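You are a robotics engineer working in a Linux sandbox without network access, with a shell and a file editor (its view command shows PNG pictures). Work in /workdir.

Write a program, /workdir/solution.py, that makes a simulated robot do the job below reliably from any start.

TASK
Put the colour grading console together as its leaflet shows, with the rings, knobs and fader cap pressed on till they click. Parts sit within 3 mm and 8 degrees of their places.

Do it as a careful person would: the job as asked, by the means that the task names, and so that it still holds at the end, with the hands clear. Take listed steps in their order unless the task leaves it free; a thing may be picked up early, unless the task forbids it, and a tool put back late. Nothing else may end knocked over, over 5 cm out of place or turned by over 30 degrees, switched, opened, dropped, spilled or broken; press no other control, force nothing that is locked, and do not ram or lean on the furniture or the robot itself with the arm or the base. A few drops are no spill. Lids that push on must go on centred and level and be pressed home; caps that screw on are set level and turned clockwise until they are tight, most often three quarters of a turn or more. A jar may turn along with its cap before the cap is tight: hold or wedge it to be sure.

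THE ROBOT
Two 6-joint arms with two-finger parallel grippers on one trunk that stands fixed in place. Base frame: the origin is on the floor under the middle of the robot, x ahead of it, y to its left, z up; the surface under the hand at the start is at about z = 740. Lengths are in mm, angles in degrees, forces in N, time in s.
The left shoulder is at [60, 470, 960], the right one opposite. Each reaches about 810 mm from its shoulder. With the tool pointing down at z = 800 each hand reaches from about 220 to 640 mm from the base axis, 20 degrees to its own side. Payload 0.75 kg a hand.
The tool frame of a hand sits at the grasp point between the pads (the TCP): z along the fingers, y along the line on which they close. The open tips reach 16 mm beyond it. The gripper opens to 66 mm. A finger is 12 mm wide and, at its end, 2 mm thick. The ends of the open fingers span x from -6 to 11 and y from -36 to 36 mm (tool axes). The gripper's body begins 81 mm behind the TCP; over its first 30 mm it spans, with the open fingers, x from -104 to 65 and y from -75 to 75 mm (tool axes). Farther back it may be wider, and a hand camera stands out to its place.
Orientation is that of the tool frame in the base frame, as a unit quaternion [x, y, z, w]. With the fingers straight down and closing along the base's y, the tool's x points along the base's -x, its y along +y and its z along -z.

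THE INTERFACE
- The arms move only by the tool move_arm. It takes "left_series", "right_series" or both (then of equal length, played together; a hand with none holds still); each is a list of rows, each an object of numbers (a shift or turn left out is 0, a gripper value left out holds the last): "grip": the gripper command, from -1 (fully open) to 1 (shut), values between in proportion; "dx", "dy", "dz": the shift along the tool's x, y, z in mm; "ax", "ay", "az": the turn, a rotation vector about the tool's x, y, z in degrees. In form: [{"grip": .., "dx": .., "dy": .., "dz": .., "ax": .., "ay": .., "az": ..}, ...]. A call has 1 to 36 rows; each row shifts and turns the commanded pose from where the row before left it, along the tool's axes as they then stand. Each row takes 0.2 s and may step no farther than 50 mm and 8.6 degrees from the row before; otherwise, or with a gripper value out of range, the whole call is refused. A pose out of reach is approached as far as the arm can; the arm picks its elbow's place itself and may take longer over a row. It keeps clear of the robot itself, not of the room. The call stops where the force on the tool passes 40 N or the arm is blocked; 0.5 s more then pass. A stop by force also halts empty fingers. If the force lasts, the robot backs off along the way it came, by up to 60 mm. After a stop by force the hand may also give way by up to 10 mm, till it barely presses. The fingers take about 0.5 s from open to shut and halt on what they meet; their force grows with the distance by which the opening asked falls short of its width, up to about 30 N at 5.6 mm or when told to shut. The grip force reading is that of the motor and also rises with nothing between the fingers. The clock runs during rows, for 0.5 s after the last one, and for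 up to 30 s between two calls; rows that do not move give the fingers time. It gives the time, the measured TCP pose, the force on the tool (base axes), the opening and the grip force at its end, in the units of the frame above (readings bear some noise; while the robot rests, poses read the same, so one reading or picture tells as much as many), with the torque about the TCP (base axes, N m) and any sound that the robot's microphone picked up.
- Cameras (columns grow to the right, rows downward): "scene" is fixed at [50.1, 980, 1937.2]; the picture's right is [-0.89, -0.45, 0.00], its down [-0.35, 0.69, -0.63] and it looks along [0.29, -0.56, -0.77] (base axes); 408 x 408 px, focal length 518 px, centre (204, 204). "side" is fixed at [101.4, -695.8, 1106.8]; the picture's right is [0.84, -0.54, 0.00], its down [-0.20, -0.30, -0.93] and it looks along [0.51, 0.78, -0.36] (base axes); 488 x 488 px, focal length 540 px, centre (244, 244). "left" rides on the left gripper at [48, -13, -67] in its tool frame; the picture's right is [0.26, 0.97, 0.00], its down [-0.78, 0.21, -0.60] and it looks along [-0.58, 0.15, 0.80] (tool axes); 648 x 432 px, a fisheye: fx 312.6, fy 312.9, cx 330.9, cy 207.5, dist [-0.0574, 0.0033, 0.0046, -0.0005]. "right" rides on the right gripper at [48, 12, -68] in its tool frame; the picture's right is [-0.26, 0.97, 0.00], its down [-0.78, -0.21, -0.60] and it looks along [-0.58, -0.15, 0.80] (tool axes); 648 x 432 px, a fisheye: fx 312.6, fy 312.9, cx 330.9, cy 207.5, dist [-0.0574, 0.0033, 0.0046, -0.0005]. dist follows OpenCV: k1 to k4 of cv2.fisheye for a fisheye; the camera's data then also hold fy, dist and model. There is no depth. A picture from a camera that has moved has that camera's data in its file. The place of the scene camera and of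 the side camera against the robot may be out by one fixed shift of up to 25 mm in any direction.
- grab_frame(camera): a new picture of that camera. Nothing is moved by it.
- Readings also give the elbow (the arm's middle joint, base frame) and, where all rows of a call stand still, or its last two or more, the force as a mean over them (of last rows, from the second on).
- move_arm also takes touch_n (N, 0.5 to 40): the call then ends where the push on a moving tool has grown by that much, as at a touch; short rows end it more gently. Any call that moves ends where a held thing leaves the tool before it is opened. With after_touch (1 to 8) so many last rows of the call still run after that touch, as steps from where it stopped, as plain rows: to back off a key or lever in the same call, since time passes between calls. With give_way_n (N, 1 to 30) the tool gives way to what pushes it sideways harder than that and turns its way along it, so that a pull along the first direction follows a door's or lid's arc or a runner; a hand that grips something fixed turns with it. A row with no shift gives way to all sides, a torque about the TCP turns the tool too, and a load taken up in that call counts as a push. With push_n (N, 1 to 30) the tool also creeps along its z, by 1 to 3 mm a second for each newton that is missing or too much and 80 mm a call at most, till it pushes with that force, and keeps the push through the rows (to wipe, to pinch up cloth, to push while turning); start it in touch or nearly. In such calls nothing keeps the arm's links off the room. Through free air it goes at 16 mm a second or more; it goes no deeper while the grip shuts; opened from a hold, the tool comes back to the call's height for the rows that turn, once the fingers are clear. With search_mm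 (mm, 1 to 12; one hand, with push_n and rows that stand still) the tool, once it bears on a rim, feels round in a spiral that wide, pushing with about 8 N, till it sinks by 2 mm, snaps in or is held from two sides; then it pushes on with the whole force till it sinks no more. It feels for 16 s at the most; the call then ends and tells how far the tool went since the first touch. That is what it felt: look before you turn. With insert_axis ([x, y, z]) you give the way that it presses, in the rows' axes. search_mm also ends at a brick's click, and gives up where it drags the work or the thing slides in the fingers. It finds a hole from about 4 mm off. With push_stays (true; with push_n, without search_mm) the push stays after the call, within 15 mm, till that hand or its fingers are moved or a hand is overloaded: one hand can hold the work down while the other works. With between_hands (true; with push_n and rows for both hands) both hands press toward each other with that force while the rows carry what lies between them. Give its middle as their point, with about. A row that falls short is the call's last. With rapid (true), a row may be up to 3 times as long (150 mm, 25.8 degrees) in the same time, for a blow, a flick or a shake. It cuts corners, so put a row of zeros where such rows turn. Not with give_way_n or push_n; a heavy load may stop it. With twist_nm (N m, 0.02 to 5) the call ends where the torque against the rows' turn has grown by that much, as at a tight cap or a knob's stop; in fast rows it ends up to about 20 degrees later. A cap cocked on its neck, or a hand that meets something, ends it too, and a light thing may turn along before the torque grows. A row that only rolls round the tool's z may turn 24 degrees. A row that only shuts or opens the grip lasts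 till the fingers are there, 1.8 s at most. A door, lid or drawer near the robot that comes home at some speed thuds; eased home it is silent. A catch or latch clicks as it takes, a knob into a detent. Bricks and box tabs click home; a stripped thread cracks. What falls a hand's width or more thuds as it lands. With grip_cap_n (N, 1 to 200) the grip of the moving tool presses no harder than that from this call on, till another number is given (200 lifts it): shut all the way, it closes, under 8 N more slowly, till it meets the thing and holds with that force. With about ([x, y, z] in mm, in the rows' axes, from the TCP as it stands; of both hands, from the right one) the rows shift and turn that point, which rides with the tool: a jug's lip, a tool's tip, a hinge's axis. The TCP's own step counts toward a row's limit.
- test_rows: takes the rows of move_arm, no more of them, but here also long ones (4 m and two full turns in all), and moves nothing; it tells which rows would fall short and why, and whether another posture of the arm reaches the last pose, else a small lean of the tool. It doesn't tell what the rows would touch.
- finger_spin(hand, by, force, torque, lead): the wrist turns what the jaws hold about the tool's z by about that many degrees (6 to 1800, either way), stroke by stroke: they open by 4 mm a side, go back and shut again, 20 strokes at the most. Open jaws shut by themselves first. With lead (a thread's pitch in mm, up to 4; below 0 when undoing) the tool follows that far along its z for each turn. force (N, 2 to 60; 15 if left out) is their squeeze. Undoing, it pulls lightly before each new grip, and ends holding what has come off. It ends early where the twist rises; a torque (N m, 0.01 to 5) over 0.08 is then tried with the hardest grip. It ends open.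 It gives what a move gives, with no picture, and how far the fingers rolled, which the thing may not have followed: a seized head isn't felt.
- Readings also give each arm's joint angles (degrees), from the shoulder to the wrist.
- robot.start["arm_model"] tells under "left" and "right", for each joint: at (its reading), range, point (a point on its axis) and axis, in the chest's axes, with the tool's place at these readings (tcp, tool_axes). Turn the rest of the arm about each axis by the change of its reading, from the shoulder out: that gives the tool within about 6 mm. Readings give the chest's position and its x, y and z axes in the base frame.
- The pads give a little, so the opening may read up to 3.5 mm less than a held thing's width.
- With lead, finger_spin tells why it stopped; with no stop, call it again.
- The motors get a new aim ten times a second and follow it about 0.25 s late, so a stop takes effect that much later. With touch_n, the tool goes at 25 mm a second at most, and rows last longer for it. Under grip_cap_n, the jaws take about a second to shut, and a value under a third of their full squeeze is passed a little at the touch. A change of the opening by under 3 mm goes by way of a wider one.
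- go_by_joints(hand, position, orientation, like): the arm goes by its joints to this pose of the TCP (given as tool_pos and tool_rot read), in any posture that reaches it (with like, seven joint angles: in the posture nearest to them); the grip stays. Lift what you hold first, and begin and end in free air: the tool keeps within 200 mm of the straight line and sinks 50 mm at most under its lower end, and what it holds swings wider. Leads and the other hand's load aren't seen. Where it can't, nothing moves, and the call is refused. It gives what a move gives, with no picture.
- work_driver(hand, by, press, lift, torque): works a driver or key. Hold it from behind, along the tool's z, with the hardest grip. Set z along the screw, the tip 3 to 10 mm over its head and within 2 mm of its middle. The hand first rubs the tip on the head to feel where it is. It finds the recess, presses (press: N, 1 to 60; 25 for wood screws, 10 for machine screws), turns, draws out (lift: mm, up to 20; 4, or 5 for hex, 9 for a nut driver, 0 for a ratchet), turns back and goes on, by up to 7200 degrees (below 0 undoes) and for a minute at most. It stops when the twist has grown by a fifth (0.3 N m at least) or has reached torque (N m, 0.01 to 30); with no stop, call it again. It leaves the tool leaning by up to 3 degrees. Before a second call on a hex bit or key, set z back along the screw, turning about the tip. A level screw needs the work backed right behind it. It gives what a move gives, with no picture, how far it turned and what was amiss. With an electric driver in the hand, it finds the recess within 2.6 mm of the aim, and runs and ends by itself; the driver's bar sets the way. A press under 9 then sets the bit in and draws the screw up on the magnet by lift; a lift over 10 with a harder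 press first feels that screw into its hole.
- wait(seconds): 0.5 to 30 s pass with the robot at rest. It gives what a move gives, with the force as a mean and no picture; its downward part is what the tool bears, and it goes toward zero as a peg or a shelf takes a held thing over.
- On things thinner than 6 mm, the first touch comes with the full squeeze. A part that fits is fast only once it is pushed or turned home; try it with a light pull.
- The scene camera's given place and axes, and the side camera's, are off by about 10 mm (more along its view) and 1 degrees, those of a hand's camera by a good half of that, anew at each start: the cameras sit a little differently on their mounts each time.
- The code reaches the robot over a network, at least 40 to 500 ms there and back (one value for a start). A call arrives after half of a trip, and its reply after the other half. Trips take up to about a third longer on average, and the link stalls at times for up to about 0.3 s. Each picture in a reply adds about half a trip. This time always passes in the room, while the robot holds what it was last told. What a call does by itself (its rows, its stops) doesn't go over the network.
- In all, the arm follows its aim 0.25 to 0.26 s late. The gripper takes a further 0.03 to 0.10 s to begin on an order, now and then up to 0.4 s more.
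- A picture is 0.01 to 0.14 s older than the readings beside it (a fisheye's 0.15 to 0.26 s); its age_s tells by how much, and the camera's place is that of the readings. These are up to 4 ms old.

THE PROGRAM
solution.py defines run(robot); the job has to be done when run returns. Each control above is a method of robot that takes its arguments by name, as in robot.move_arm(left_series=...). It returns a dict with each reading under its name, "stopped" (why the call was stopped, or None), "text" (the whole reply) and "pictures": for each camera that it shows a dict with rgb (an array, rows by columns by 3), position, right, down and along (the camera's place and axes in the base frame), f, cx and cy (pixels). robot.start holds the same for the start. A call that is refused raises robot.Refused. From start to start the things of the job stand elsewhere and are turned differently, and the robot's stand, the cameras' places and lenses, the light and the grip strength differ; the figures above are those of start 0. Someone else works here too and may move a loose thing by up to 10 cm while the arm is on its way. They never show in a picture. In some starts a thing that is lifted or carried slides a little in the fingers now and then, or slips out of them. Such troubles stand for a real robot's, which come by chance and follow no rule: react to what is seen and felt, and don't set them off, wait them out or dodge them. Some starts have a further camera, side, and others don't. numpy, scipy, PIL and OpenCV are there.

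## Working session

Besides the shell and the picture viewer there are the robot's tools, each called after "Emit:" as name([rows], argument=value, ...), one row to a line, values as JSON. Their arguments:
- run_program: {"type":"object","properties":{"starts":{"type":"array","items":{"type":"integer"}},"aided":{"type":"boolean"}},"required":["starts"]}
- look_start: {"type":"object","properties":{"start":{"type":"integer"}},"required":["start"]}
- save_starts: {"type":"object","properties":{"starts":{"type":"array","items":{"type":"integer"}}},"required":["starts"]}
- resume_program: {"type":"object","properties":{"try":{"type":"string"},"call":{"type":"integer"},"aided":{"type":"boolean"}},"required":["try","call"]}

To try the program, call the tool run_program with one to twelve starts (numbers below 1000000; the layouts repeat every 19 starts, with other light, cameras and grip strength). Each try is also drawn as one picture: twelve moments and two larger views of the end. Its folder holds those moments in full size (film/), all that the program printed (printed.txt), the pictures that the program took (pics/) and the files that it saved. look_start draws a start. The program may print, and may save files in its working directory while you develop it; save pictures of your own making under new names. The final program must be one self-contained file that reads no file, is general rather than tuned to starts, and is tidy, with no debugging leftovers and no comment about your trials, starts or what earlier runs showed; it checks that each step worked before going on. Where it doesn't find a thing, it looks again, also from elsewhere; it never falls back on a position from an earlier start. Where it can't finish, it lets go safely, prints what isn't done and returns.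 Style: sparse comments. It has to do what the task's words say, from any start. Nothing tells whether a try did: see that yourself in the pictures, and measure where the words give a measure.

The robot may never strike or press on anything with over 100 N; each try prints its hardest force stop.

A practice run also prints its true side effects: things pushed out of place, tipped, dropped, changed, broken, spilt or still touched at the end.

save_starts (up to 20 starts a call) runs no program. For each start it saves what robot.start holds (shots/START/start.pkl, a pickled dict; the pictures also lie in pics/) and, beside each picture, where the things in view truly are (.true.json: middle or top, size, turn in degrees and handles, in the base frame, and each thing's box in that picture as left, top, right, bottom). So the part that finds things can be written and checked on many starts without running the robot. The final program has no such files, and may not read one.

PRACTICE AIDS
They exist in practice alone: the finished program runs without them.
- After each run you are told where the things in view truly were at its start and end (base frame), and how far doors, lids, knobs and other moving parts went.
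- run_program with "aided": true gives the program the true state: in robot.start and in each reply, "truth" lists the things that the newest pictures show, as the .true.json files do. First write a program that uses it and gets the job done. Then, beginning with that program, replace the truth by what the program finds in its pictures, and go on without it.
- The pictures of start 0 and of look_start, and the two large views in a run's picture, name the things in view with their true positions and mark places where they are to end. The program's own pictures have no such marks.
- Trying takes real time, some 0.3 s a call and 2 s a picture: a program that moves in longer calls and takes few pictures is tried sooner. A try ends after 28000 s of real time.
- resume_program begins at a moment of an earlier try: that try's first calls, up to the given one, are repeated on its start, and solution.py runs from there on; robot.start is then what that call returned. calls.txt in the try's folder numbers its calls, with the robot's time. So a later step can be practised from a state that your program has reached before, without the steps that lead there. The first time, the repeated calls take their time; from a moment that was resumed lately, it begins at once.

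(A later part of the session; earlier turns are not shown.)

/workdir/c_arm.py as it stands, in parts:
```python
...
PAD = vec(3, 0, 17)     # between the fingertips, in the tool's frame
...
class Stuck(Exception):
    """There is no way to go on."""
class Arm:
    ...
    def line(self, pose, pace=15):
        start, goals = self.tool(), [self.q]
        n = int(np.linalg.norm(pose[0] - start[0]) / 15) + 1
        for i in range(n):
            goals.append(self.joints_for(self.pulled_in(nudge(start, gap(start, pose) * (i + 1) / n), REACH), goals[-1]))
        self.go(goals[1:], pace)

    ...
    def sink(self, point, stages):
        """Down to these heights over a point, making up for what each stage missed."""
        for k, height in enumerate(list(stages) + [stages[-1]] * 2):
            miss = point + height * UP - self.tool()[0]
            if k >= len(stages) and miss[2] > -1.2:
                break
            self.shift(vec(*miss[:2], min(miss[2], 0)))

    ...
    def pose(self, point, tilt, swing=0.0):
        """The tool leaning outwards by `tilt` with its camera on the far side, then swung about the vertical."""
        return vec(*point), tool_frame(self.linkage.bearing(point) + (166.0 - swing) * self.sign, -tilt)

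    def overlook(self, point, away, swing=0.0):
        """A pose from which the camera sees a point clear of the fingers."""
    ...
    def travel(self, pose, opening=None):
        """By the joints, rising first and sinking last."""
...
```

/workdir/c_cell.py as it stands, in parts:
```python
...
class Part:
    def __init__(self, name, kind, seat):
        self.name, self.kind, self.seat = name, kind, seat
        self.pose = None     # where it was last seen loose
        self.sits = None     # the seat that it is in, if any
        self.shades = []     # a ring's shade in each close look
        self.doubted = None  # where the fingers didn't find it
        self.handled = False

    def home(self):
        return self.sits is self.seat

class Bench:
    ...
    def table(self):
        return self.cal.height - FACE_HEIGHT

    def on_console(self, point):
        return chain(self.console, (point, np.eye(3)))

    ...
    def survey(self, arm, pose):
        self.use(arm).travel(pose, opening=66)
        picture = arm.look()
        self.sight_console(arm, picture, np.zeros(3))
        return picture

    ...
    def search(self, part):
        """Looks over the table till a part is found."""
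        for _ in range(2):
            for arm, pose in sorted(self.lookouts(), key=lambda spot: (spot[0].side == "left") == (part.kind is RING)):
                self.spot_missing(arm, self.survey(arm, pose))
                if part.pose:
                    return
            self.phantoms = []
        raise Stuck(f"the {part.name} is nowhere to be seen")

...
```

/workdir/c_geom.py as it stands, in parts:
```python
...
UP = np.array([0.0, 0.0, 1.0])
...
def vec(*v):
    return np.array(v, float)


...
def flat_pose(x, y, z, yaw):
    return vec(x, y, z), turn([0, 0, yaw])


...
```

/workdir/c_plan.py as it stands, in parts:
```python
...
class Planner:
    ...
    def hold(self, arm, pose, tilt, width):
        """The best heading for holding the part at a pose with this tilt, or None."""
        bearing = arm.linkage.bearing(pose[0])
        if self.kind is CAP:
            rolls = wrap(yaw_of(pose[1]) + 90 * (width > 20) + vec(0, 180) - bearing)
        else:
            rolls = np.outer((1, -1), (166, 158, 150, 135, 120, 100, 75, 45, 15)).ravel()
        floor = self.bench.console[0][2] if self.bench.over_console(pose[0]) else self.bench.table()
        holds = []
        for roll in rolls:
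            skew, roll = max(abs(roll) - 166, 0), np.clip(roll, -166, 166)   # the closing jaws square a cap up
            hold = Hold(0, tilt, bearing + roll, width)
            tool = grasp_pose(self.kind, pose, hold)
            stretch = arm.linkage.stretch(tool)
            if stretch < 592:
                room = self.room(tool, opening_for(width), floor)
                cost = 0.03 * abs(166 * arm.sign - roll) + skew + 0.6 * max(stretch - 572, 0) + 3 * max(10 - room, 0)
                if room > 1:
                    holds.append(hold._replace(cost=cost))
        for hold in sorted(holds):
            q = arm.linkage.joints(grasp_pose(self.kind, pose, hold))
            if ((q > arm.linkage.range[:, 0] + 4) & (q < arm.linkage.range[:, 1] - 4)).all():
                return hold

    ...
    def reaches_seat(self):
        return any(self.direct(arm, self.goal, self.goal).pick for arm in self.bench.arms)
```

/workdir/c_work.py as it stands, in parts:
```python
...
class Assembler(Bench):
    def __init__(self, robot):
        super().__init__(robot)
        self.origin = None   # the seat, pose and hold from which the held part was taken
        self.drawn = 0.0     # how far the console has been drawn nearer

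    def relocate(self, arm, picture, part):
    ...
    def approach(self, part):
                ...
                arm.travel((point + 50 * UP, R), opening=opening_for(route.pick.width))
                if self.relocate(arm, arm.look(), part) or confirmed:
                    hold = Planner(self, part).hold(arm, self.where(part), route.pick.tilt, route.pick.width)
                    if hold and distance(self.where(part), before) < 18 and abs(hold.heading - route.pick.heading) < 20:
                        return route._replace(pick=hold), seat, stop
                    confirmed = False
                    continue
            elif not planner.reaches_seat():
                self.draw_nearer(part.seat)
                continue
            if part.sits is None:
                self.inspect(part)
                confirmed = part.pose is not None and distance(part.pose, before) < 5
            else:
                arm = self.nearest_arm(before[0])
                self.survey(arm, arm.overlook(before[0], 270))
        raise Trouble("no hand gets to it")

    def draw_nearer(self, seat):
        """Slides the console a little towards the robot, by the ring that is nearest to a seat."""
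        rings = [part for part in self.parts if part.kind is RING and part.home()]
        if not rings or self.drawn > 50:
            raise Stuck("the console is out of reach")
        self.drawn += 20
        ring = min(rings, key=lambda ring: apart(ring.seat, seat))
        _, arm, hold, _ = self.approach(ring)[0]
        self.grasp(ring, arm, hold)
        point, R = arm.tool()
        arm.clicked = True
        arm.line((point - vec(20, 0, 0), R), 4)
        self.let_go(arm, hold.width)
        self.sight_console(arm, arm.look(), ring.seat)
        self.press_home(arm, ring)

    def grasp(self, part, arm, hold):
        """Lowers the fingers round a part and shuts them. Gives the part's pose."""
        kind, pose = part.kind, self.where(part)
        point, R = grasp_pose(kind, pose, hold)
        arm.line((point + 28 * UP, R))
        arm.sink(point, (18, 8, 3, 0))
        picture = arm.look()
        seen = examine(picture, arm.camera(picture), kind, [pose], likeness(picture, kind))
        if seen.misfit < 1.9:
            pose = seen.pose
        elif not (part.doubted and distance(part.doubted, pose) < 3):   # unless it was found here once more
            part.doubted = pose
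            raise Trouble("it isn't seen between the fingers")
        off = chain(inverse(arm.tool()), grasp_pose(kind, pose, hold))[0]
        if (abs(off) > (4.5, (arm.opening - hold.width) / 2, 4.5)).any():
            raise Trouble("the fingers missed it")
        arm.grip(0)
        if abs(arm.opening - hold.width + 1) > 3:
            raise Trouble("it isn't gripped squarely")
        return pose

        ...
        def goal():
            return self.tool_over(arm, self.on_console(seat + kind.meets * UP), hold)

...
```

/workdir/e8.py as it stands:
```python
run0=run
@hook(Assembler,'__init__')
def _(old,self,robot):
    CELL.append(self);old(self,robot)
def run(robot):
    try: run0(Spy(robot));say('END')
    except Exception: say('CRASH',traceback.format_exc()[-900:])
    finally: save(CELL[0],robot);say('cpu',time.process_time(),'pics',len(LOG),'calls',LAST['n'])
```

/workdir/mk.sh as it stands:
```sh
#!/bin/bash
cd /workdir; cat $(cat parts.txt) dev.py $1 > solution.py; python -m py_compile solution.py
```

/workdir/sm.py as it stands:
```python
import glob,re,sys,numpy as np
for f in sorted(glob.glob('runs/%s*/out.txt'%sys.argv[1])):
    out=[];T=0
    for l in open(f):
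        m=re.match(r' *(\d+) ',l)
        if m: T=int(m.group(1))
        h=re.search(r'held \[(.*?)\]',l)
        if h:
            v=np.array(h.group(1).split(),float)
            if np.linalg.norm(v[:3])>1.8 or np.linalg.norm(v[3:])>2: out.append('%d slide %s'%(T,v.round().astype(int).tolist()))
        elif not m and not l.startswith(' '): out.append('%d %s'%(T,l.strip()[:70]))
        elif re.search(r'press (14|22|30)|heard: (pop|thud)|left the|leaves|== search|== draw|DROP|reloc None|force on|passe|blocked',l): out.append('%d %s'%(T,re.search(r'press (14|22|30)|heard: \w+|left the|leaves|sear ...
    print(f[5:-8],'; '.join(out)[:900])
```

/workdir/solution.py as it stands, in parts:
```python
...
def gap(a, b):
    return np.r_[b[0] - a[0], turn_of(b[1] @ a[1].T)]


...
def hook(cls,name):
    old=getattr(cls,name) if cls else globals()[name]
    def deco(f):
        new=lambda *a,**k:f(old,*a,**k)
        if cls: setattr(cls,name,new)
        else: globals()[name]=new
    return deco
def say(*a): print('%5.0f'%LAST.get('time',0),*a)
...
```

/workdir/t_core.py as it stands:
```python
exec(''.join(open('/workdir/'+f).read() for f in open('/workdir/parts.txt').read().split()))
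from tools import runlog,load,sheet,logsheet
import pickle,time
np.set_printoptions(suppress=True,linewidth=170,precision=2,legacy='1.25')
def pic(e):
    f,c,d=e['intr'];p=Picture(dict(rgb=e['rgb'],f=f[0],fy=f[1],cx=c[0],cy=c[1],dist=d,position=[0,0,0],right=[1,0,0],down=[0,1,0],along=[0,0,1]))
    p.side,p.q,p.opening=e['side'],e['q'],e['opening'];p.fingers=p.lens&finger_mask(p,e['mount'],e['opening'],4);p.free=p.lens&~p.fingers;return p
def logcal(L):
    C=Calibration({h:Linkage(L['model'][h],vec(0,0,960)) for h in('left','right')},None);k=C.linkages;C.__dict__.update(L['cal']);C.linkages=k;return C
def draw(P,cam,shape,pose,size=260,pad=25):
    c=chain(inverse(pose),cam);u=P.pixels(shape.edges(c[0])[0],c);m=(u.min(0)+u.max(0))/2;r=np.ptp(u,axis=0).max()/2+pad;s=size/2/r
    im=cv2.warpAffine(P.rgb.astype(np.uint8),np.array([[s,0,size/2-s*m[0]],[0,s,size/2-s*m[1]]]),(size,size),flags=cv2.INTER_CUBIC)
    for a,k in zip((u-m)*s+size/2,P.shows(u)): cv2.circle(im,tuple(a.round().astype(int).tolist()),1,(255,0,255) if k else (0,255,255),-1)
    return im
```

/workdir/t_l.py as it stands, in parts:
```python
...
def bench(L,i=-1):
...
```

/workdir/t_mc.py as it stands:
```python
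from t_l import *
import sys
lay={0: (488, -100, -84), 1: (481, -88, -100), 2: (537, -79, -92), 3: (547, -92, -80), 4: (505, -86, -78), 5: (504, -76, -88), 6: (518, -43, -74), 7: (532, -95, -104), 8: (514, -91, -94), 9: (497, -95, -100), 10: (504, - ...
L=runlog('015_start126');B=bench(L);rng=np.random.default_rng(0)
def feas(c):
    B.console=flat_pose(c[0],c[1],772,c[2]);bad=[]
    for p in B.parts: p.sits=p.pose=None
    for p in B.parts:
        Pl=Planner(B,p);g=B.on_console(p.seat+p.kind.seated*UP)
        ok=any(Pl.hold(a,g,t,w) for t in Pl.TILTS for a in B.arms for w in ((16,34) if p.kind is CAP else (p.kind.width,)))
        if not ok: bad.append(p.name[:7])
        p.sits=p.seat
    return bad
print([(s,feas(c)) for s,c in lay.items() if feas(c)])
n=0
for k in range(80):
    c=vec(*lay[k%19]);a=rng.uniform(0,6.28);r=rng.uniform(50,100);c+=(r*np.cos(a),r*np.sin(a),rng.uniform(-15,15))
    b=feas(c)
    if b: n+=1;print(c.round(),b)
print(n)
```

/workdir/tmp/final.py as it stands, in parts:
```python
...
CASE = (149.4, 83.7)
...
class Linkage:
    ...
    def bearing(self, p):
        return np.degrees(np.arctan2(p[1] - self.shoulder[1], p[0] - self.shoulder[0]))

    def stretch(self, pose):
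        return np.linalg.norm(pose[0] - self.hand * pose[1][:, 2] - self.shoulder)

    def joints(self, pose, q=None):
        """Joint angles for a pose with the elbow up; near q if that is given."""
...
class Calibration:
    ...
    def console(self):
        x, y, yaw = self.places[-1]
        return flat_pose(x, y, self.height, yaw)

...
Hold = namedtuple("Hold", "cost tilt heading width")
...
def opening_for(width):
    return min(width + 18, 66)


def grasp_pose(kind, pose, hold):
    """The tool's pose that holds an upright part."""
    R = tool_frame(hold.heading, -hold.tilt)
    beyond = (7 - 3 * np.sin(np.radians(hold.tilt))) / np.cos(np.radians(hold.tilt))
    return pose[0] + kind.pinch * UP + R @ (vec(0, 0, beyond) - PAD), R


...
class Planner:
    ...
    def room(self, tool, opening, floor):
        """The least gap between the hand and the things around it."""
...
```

```bash
cd /workdir && cat > t_mc2.py <<'E'
from t_l import *
import sys
exec(open('t_mc.py').read().split('print([')[0].split('import sys')[1])
src=open('c_plan.py').read()
bad=[]
for k in range(190):
    c=vec(*lay[k%19]);a=rng.uniform(0,6.28);r=rng.uniform(50,100);c+=(r*np.cos(a),r*np.sin(a),rng.uniform(-15,15))
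    if feas(c): bad.append(c)
print(len(bad),'of 190')
exec(src.replace('stretch < 592','stretch < 597'))
bad=[c for c in bad if feas(c)];print('597:',len(bad))
for c in bad:
    print(c.round(),[len(feas(c+vec(0,s,0))) for s in (0,-25,-45,25,45)],[len(feas(c+vec(-12,s,0))) for s in (-43,43)])
E
python t_mc2.py | cut -c1-150
```

```text
29 of 190
597: 29
[ 630. -128.  -95.] [2, 2, 1, 2, 3] [1, 2]
[ 591.  -36. -100.] [2, 2, 2, 1, 1] [2, 0]
[ 581. -105.  -95.] [1, 1, 0, 1, 1] [0, 1]
[593. -48. -77.] [1, 0, 0, 1, 0] [0, 0]
[ 601. -118.  -96.] [1, 1, 1, 2, 2] [0, 2]
[596.  -8. -65.] [1, 1, 1, 1, 1] [0, 1]
[587. -73. -83.] [1, 0, 0, 0, 1] [0, 0]
[ 638.  -75. -108.] [3, 5, 2, 3, 3] [2, 3]
[ 565.  -51. -113.] [2, 1, 1, 1, 0] [1, 0]
[ 580. -109.  -92.] [1, 0, 0, 0, 1] [0, 0]
[ 556. -102. -107.] [1, 1, 0, 0, 0] [0, 0]
[ 593. -113.  -90.] [1, 1, 0, 1, 1] [0, 1]
[ 608. -141.  -98.] [1, 1, 0, 2, 2] [0, 2]
[ 630. -104.  -85.] [3, 2, 1, 3, 2] [1, 2]
[ 576. -106. -105.] [1, 1, 1, 1, 2] [0, 1]
[ 603.  -36. -101.] [3, 2, 2, 2, 1] [2, 1]
[603. -95. -94.] [2, 1, 1, 2, 2] [1, 1]
[590. -41. -92.] [2, 1, 1, 1, 1] [0, 0]
[ 616. -128.  -82.] [1, 1, 0, 2, 2] [0, 1]
[603. -46. -94.] [2, 2, 2, 2, 1] [2, 1]
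[ 567. -124. -102.] [1, 0, 0, 1, 0] [0, 0]
[593. -27. -74.] [1, 1, 0, 0, 1] [0, 0]
[ 594. -166. -104.] [1, 0, 0, 1, 1] [0, 1]
[600. -83. -82.] [1, 0, 1, 2, 1] [0, 1]
[595. -86. -80.] [1, 0, 0, 0, 1] [0, 0]
[599.  -7. -64.] [1, 1, 1, 1, 1] [0, 1]
[588. -88. -96.] [2, 1, 1, 1, 1] [1, 0]
[ 567.  -46. -106.] [1, 1, 1, 0, 0] [1, 0]
[ 599.  -12. -107.] [2, 3, 3, 1, 1] [2, 0]
```

```bash
cd /workdir && cat > t_mc3.py <<'E'
from t_l import *
exec(open('t_mc.py').read().split('print([')[0].split('import sys')[1])
print(B.arms[0].linkage.range)
for c in ((581,-105,-95),(593,-48,-77),(587,-73,-83),(556,-102,-107)):
    bad=feas(c);p=[p for p in B.parts if p.name[:7]==bad[0]][0];i=B.parts.index(p)
    for x in B.parts[i:]: x.sits=None
    P=Planner(B,p);print(c,bad,P.goal[0].round())
    for a in B.arms:
        for t in (41,44,47,50):
            out=[]
            for roll in (166,135,100,-166,-135,-100,45,15):
                tool=grasp_pose(p.kind,P.goal,Hold(0,t,a.linkage.bearing(P.goal[0])+roll,p.kind.width))
                out.append('%d/%d'%(a.linkage.stretch(tool),P.room(tool,opening_for(p.kind.width),772)))
            print('  ',a.side,t,*out)
E
python t_mc3.py | cut -c1-150
```

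```text
[[-175.  175.]
 [-104.   70.]
 [   2.  178.]
 [-175.  175.]
 [-105.  126.]
 [-175.  175.]]
(581, -105, -95) ['red kno'] [643.   8. 774.]
   right 41 619/6 662/6 742/19 619/0 662/23 742/6 858/28 890/28
   right 44 612/5 658/4 743/15 612/-4 658/22 743/6 865/22 898/22
   right 47 605/4 654/3 743/12 605/-4 654/13 743/6 871/13 905/13
   right 50 599/3 650/2 744/5 599/-12 650/5 744/5 877/5 912/5
   left 41 609/23 652/24 732/30 609/6 652/15 732/0 849/15 880/16
   left 44 601/22 648/22 733/22 601/4 648/14 733/-3 855/16 888/16
   left 47 595/13 644/13 733/13 595/4 644/12 733/-4 861/13 895/13
   left 50 589/5 640/5 734/5 589/4 640/5 734/-11 867/5 902/5
(593, -48, -77) ['blue kn'] [639. -15. 774.]
   right 41 601/9 645/6 725/0 601/1 645/0 725/23 841/8 872/1
   right 44 594/9 640/4 725/0 594/2 640/1 725/22 847/7 880/0
   right 47 587/10 636/4 726/0 587/-4 636/-4 726/13 853/7 887/0
   right 50 581/5 633/3 727/0 581/-6 633/-7 727/5 859/5 895/0
   left 41 620/6 663/15 743/0 620/1 663/6 743/7 860/9 891/15
   left 44 612/6 659/13 744/0 612/1 659/2 744/6 866/9 899/14
   left 47 606/5 655/12 744/0 606/1 655/0 744/6 872/9 906/13
   left 50 600/5 651/5 745/0 600/1 651/0 745/5 878/5 913/5
(587, -73, -83) ['green k'] [630.   3. 774.]
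   right 41 605/6 649/11 729/0 605/6 649/6 729/12 845/12 876/0
   right 44 598/5 645/10 730/0 598/4 645/-1 730/12 852/12 884/0
   right 47 592/5 641/10 730/0 592/1 641/-4 730/12 858/10 892/0
   right 50 586/5 637/5 731/0 586/-4 637/-7 731/5 864/5 899/0
   left 41 602/2 645/16 726/0 602/4 645/6 726/10 842/8 873/11
   left 44 595/2 641/16 726/0 595/4 641/5 726/10 848/8 881/11
   left 47 588/2 637/13 727/0 588/4 637/4 727/10 854/8 888/11
   left 50 582/2 634/5 727/0 582/3 634/3 727/5 860/5 895/5
(556, -102, -107) ['red kno'] [640.  -4. 774.]
   right 41 609/0 652/14 732/8 609/0 652/19 732/6 849/24 880/30
   right 44 602/-1 648/13 733/8 602/0 648/19 733/5 855/22 888/22
   right 47 595/-4 644/12 733/8 595/-4 644/13 733/5 861/13 895/13
   right 50 589/-10 640/5 734/5 589/-9 640/5 734/5 867/5 902/5
   left 41 614/19 658/23 738/30 614/6 658/12 738/0 854/18 885/15
   left 44 607/15 653/22 738/22 607/2 653/11 738/-4 860/18 893/15
   left 47 600/12 649/13 739/13 600/0 649/10 739/-4 867/13 901/13
   left 50 594/5 646/5 740/5 594/0 646/5 740/-12 872/5 908/5
```

```bash
cd /workdir && cat > t_mc3.py <<'E'
from t_l import *
exec(open('t_mc.py').read().split('print([')[0].split('import sys')[1])
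for c in ((581,-105,-95),(593,-48,-77),(587,-73,-83),(556,-102,-107),(553,-90,-93),(540,-93,-101)):
    bad=feas(c) or ['red kno'];p=[p for p in B.parts if p.name[:7]==bad[0]][0];i=B.parts.index(p)
    for x in B.parts[i:]: x.sits=None
    P=Planner(B,p);print(c,bad,P.goal[0].round())
    for a in B.arms:
        out=[]
        for t in (38,41,44,47,50):
            tool=grasp_pose(p.kind,P.goal,Hold(0,t,a.linkage.bearing(P.goal[0])+166*a.sign,p.kind.width))
            out.append('%d: %d/%d %s'%(t,a.linkage.stretch(tool),P.room(tool,opening_for(p.kind.width),772),a.linkage.joints(tool)[1:3].round(1)))
        print('  ',a.side,*out)
E
python t_mc3.py | cut -c1-190
```

```text
(581, -105, -95) ['red kno'] [643.   8. 774.]
   right 38: 627/7 [91. 14.] 41: 619/0 [80. 26.] 44: 612/-4 [77.5 17.9] 47: 605/-4 [79.6 16.2] 50: 599/-12 [74.5 28.2]
   left 38: 616/23 [79. 26.] 41: 609/23 [84.9 14. ] 44: 601/22 [74.7 24.5] 47: 595/13 [71.4 32.8] 50: 589/5 [69.6 38.3]
(593, -48, -77) ['blue kn'] [639. -15. 774.]
   right 38: 609/7 [84.2 14. ] 41: 601/1 [73.7 25. ] 44: 594/2 [70.2 33.7] 47: 587/-4 [68.2 39.4] 50: 581/-6 [66.9 43.8]
   left 38: 627/6 [86.1 14. ] 41: 620/6 [79.8 26. ] 44: 612/6 [77.6 17.6] 47: 606/5 [80.1 15. ] 50: 600/5 [75. 27.]
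(587, -73, -83) ['green k'] [630.   3. 774.]
   right 38: 613/8 [87.2 14. ] 41: 605/6 [79.7 14. ] 44: 598/4 [72.5 28.9] 47: 592/1 [69.9 35.8] 50: 586/-4 [68.4 40.7]
   left 38: 610/3 [84.5 14. ] 41: 602/2 [74.3 23.8] 44: 595/2 [70.5 33. ] 47: 588/2 [68.4 38.9] 50: 582/2 [67.1 43.3]
(556, -102, -107) ['red kno'] [640.  -4. 774.]
   right 38: 617/7 [79. 26.] 41: 609/0 [78.6 14.9] 44: 602/0 [74.8 24.2] 47: 595/-4 [71.5 32.7] 50: 589/-9 [69.6 38.1]
   left 38: 622/20 [89.8 14. ] 41: 614/19 [79.3 26. ] 44: 607/15 [76.8 26. ] 47: 600/12 [74.6 26.3] 50: 594/5 [71.9 33.4]
(553, -90, -93) ['red kno'] [611.  25. 774.]
   right 38: 613/7 [87.3 14. ] 41: 606/0 [79.1 14.2] 44: 598/-4 [72.7 28.7] 47: 592/-4 [70.  35.6] 50: 586/-12 [68.5 40.5]
   left 38: 581/24 [63.7 44. ] 41: 573/24 [62.  48.9] 44: 566/22 [60.8 52.9] 47: 559/13 [60.  56.3] 50: 553/5 [59.5 59.2]
(540, -93, -101) ['red kno'] [614.  13. 774.]
   right 38: 607/7 [75.5 26. ] 41: 599/0 [72.6 27.4] 44: 592/-3 [69.4 35.2] 47: 586/-4 [67.6 40.7] 50: 579/-12 [66.4 44.9]
   left 38: 590/21 [67.2 36.8] 41: 583/19 [65.  42.8] 44: 575/18 [63.5 47.4] 47: 569/13 [62.4 51.3] 50: 563/5 [61.7 54.5]
```

```bash
cd /workdir && mkdir -p bak5 && cp c_*.py bak5/ && python - <<'E'
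import re
s=open('c_work.py').read()
a=s.index('    def draw_nearer');b=s.index('    def grasp(')
s=s[:a]+'''    def shift_console(self, part):
        """Slides the console a few centimetres by one of its ends, to bring a part's seat within reach."""
        place = self.console
        for arm in self.arms:
            tips = self.on_console(vec(-(CASE[0] + 25) * arm.sign, -30, -16))[0]
            stroke = place[1] @ vec(58 * arm.sign, -17, 0)
            shift, stance = 0.7 * stroke, Planner(self, part).pushing_pose(arm, tips, stroke)
            self.console = place[0] + shift, place[1]
            if stance and np.linalg.norm(self.shifted + shift) < 45 and Planner(self, part).reaches_seat():
                break
            self.console = place
        else:
            raise Stuck("the console is out of reach")
        self.shifted += shift
        point, R = stance
        self.use(arm).travel((point + 60 * UP, R), opening=0)
        arm.line((point + 20 * UP, R))
        arm.sink(point, (10, 3))
        arm.line((point + stroke + 3 * UP, R), 4)
        arm.line((point + 0.6 * stroke + 10 * UP, R))
        self.survey(arm, arm.overlook(self.console[0], 270))

'''+s[b:]
s=s.replace("self.draw_nearer(part.seat)","self.shift_console(part)")
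s=s.replace('''        self.origin = None   # the seat, pose and hold from which the held part was taken
        self.drawn = 0.0     # how far the console has been drawn nearer
''','''        self.origin = None           # the seat, pose and hold from which the held part was taken
        self.shifted = np.zeros(3)   # how far the console has been slid
''')
open('c_work.py','w').write(s)
s=open('c_plan.py').read()
s=s.rstrip('\n')+'''

    def pushing_pose(self, arm, tips, stroke):
        """The tool's pose from which the shut fingertips can make a stroke over the table, or None."""
        for tilt in self.TILTS:
            R = arm.pose(tips, tilt)[1]
            point = tips - R @ PAD
            if arm.linkage.stretch((point + stroke, R)) < 575 and self.room((point, R), 0, self.bench.table()) > 5:
                return point, R


'''
open('c_plan.py','w').write(s)
s=open('c_cell.py').read()
s=s.replace('''        self.handled = False

''','''        self.handled = False
        self.searches = 0

''',1)
s=s.replace('''        """Looks over the table till a part is found."""
        for _ in range(2):
''','''        """Looks over the table till a part is found."""
        part.searches += 1
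        for _ in range(2 if part.searches < 7 else 0):
''')
open('c_cell.py','w').write(s)
s=open('dev.py').read().replace('draw_nearer','shift_console');open('dev.py','w').write(s)
E
tail -c 300 bak5/c_plan.py | cat -A | tail -4; head -3 c_work.py | cat -A | cut -c1-60
cat > t_mc2.py <<'E'
from t_l import *
exec(open('t_mc.py').read().split('print([')[0].split('import sys')[1])
class Go(Exception): pass
def use(arm): raise Go(arm.side)
B.use=use;res=[]
for k in range(190):
    c=vec(*lay[k%19]);a=rng.uniform(0,6.28);r=rng.uniform(50,100);c+=(r*np.cos(a),r*np.sin(a),rng.uniform(-15,15))
    if not feas(c): continue
    B.console=flat_pose(c[0],c[1],772,c[2]);B.shifted=np.zeros(3);log=[]
    for p in B.parts: p.sits=p.pose=None
    for p in B.parts:
        if not Planner(B,p).reaches_seat():
            try: B.shift_console(p)
            except Go as g: log.append(str(g))
            except Stuck: log.append('STUCK');break
        p.sits=p.seat
    res.append(log);print(c.round(),log)
print(len(res),sum('STUCK' in l for l in res))
E
python t_mc2.py | cut -c1-100 | tail -32
```

```text
    def reaches_seat(self):$
        return any(self.direct(arm, self.goal, self.goal).pick for arm in self.bench.arms)$
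$
$
# ----------------------------------------------------------
$
IN_HAND = vec(0.5, 0.5, 2, 3, 3, 3)   # how stiffly a held p
[ 630. -128.  -95.] ['STUCK']
[ 591.  -36. -100.] ['right', 'left']
[ 581. -105.  -95.] ['right', 'left']
[593. -48. -77.] ['right']
[ 601. -118.  -96.] ['left']
[596.  -8. -65.] ['right']
[587. -73. -83.] ['right']
[ 638.  -75. -108.] ['STUCK']
[ 565.  -51. -113.] ['right']
[ 580. -109.  -92.] ['right', 'left']
[ 556. -102. -107.] ['right']
[ 593. -113.  -90.] ['right', 'left']
[ 608. -141.  -98.] ['left']
[ 630. -104.  -85.] ['right', 'STUCK']
[ 576. -106. -105.] ['left']
[ 603.  -36. -101.] ['right', 'STUCK']
[603. -95. -94.] ['right', 'left']
[590. -41. -92.] ['right']
[ 616. -128.  -82.] ['right', 'left']
[603. -46. -94.] ['right', 'left']
[ 567. -124. -102.] ['right']
[593. -27. -74.] ['right']
[ 594. -166. -104.] ['left']
[600. -83. -82.] ['right']
[595. -86. -80.] ['right']
[599.  -7. -64.] ['left']
[588. -88. -96.] ['right', 'left']
[ 567.  -46. -106.] ['right']
[ 599.  -12. -107.] ['right', 'STUCK']
29 5
```

```bash
cd /workdir && python - <<'E'
s=open('c_cell.py').read()
s=s.replace('''        for _ in range(2 if part.searches < 7 else 0):
''','''        if part.searches > 6:
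            raise Stuck(f"the {part.name} can't be made out")
        for _ in range(2):
''')
open('c_cell.py','w').write(s)
E
cat > e11.py <<'E'
# forced shift of the console in some runs
import random
RNG=random.Random()
@hook(Assembler,'install')
def _(old,self,part):
    if part.name=='red knob' and not self.shifted.any() and RNG.random()<.4:
        flip=RNG.random()<.5;c=self.console
        if flip: self.arms.reverse()
        try: self.shift_console(part);say('SHIFT','left' if flip else 'right',gap(c,self.console),self.shifted)
        except (Trouble,Stuck) as e: say('SHIFT failed',e)
        if flip: self.arms.reverse()
    old(self,part)
E
sed -i 's/== draw/== shift|SHIFT.*/; s/|draw|/|shift|SHIFT.*|/' sm.py
./mk.sh "e8.py e11.py" && python chk.py solution.py | head
```

```text
undefined {}
unused [] []
attrs? []
long [1686, 1688, 1701, 1709, 1716, 1723, 1734, 1743]
```

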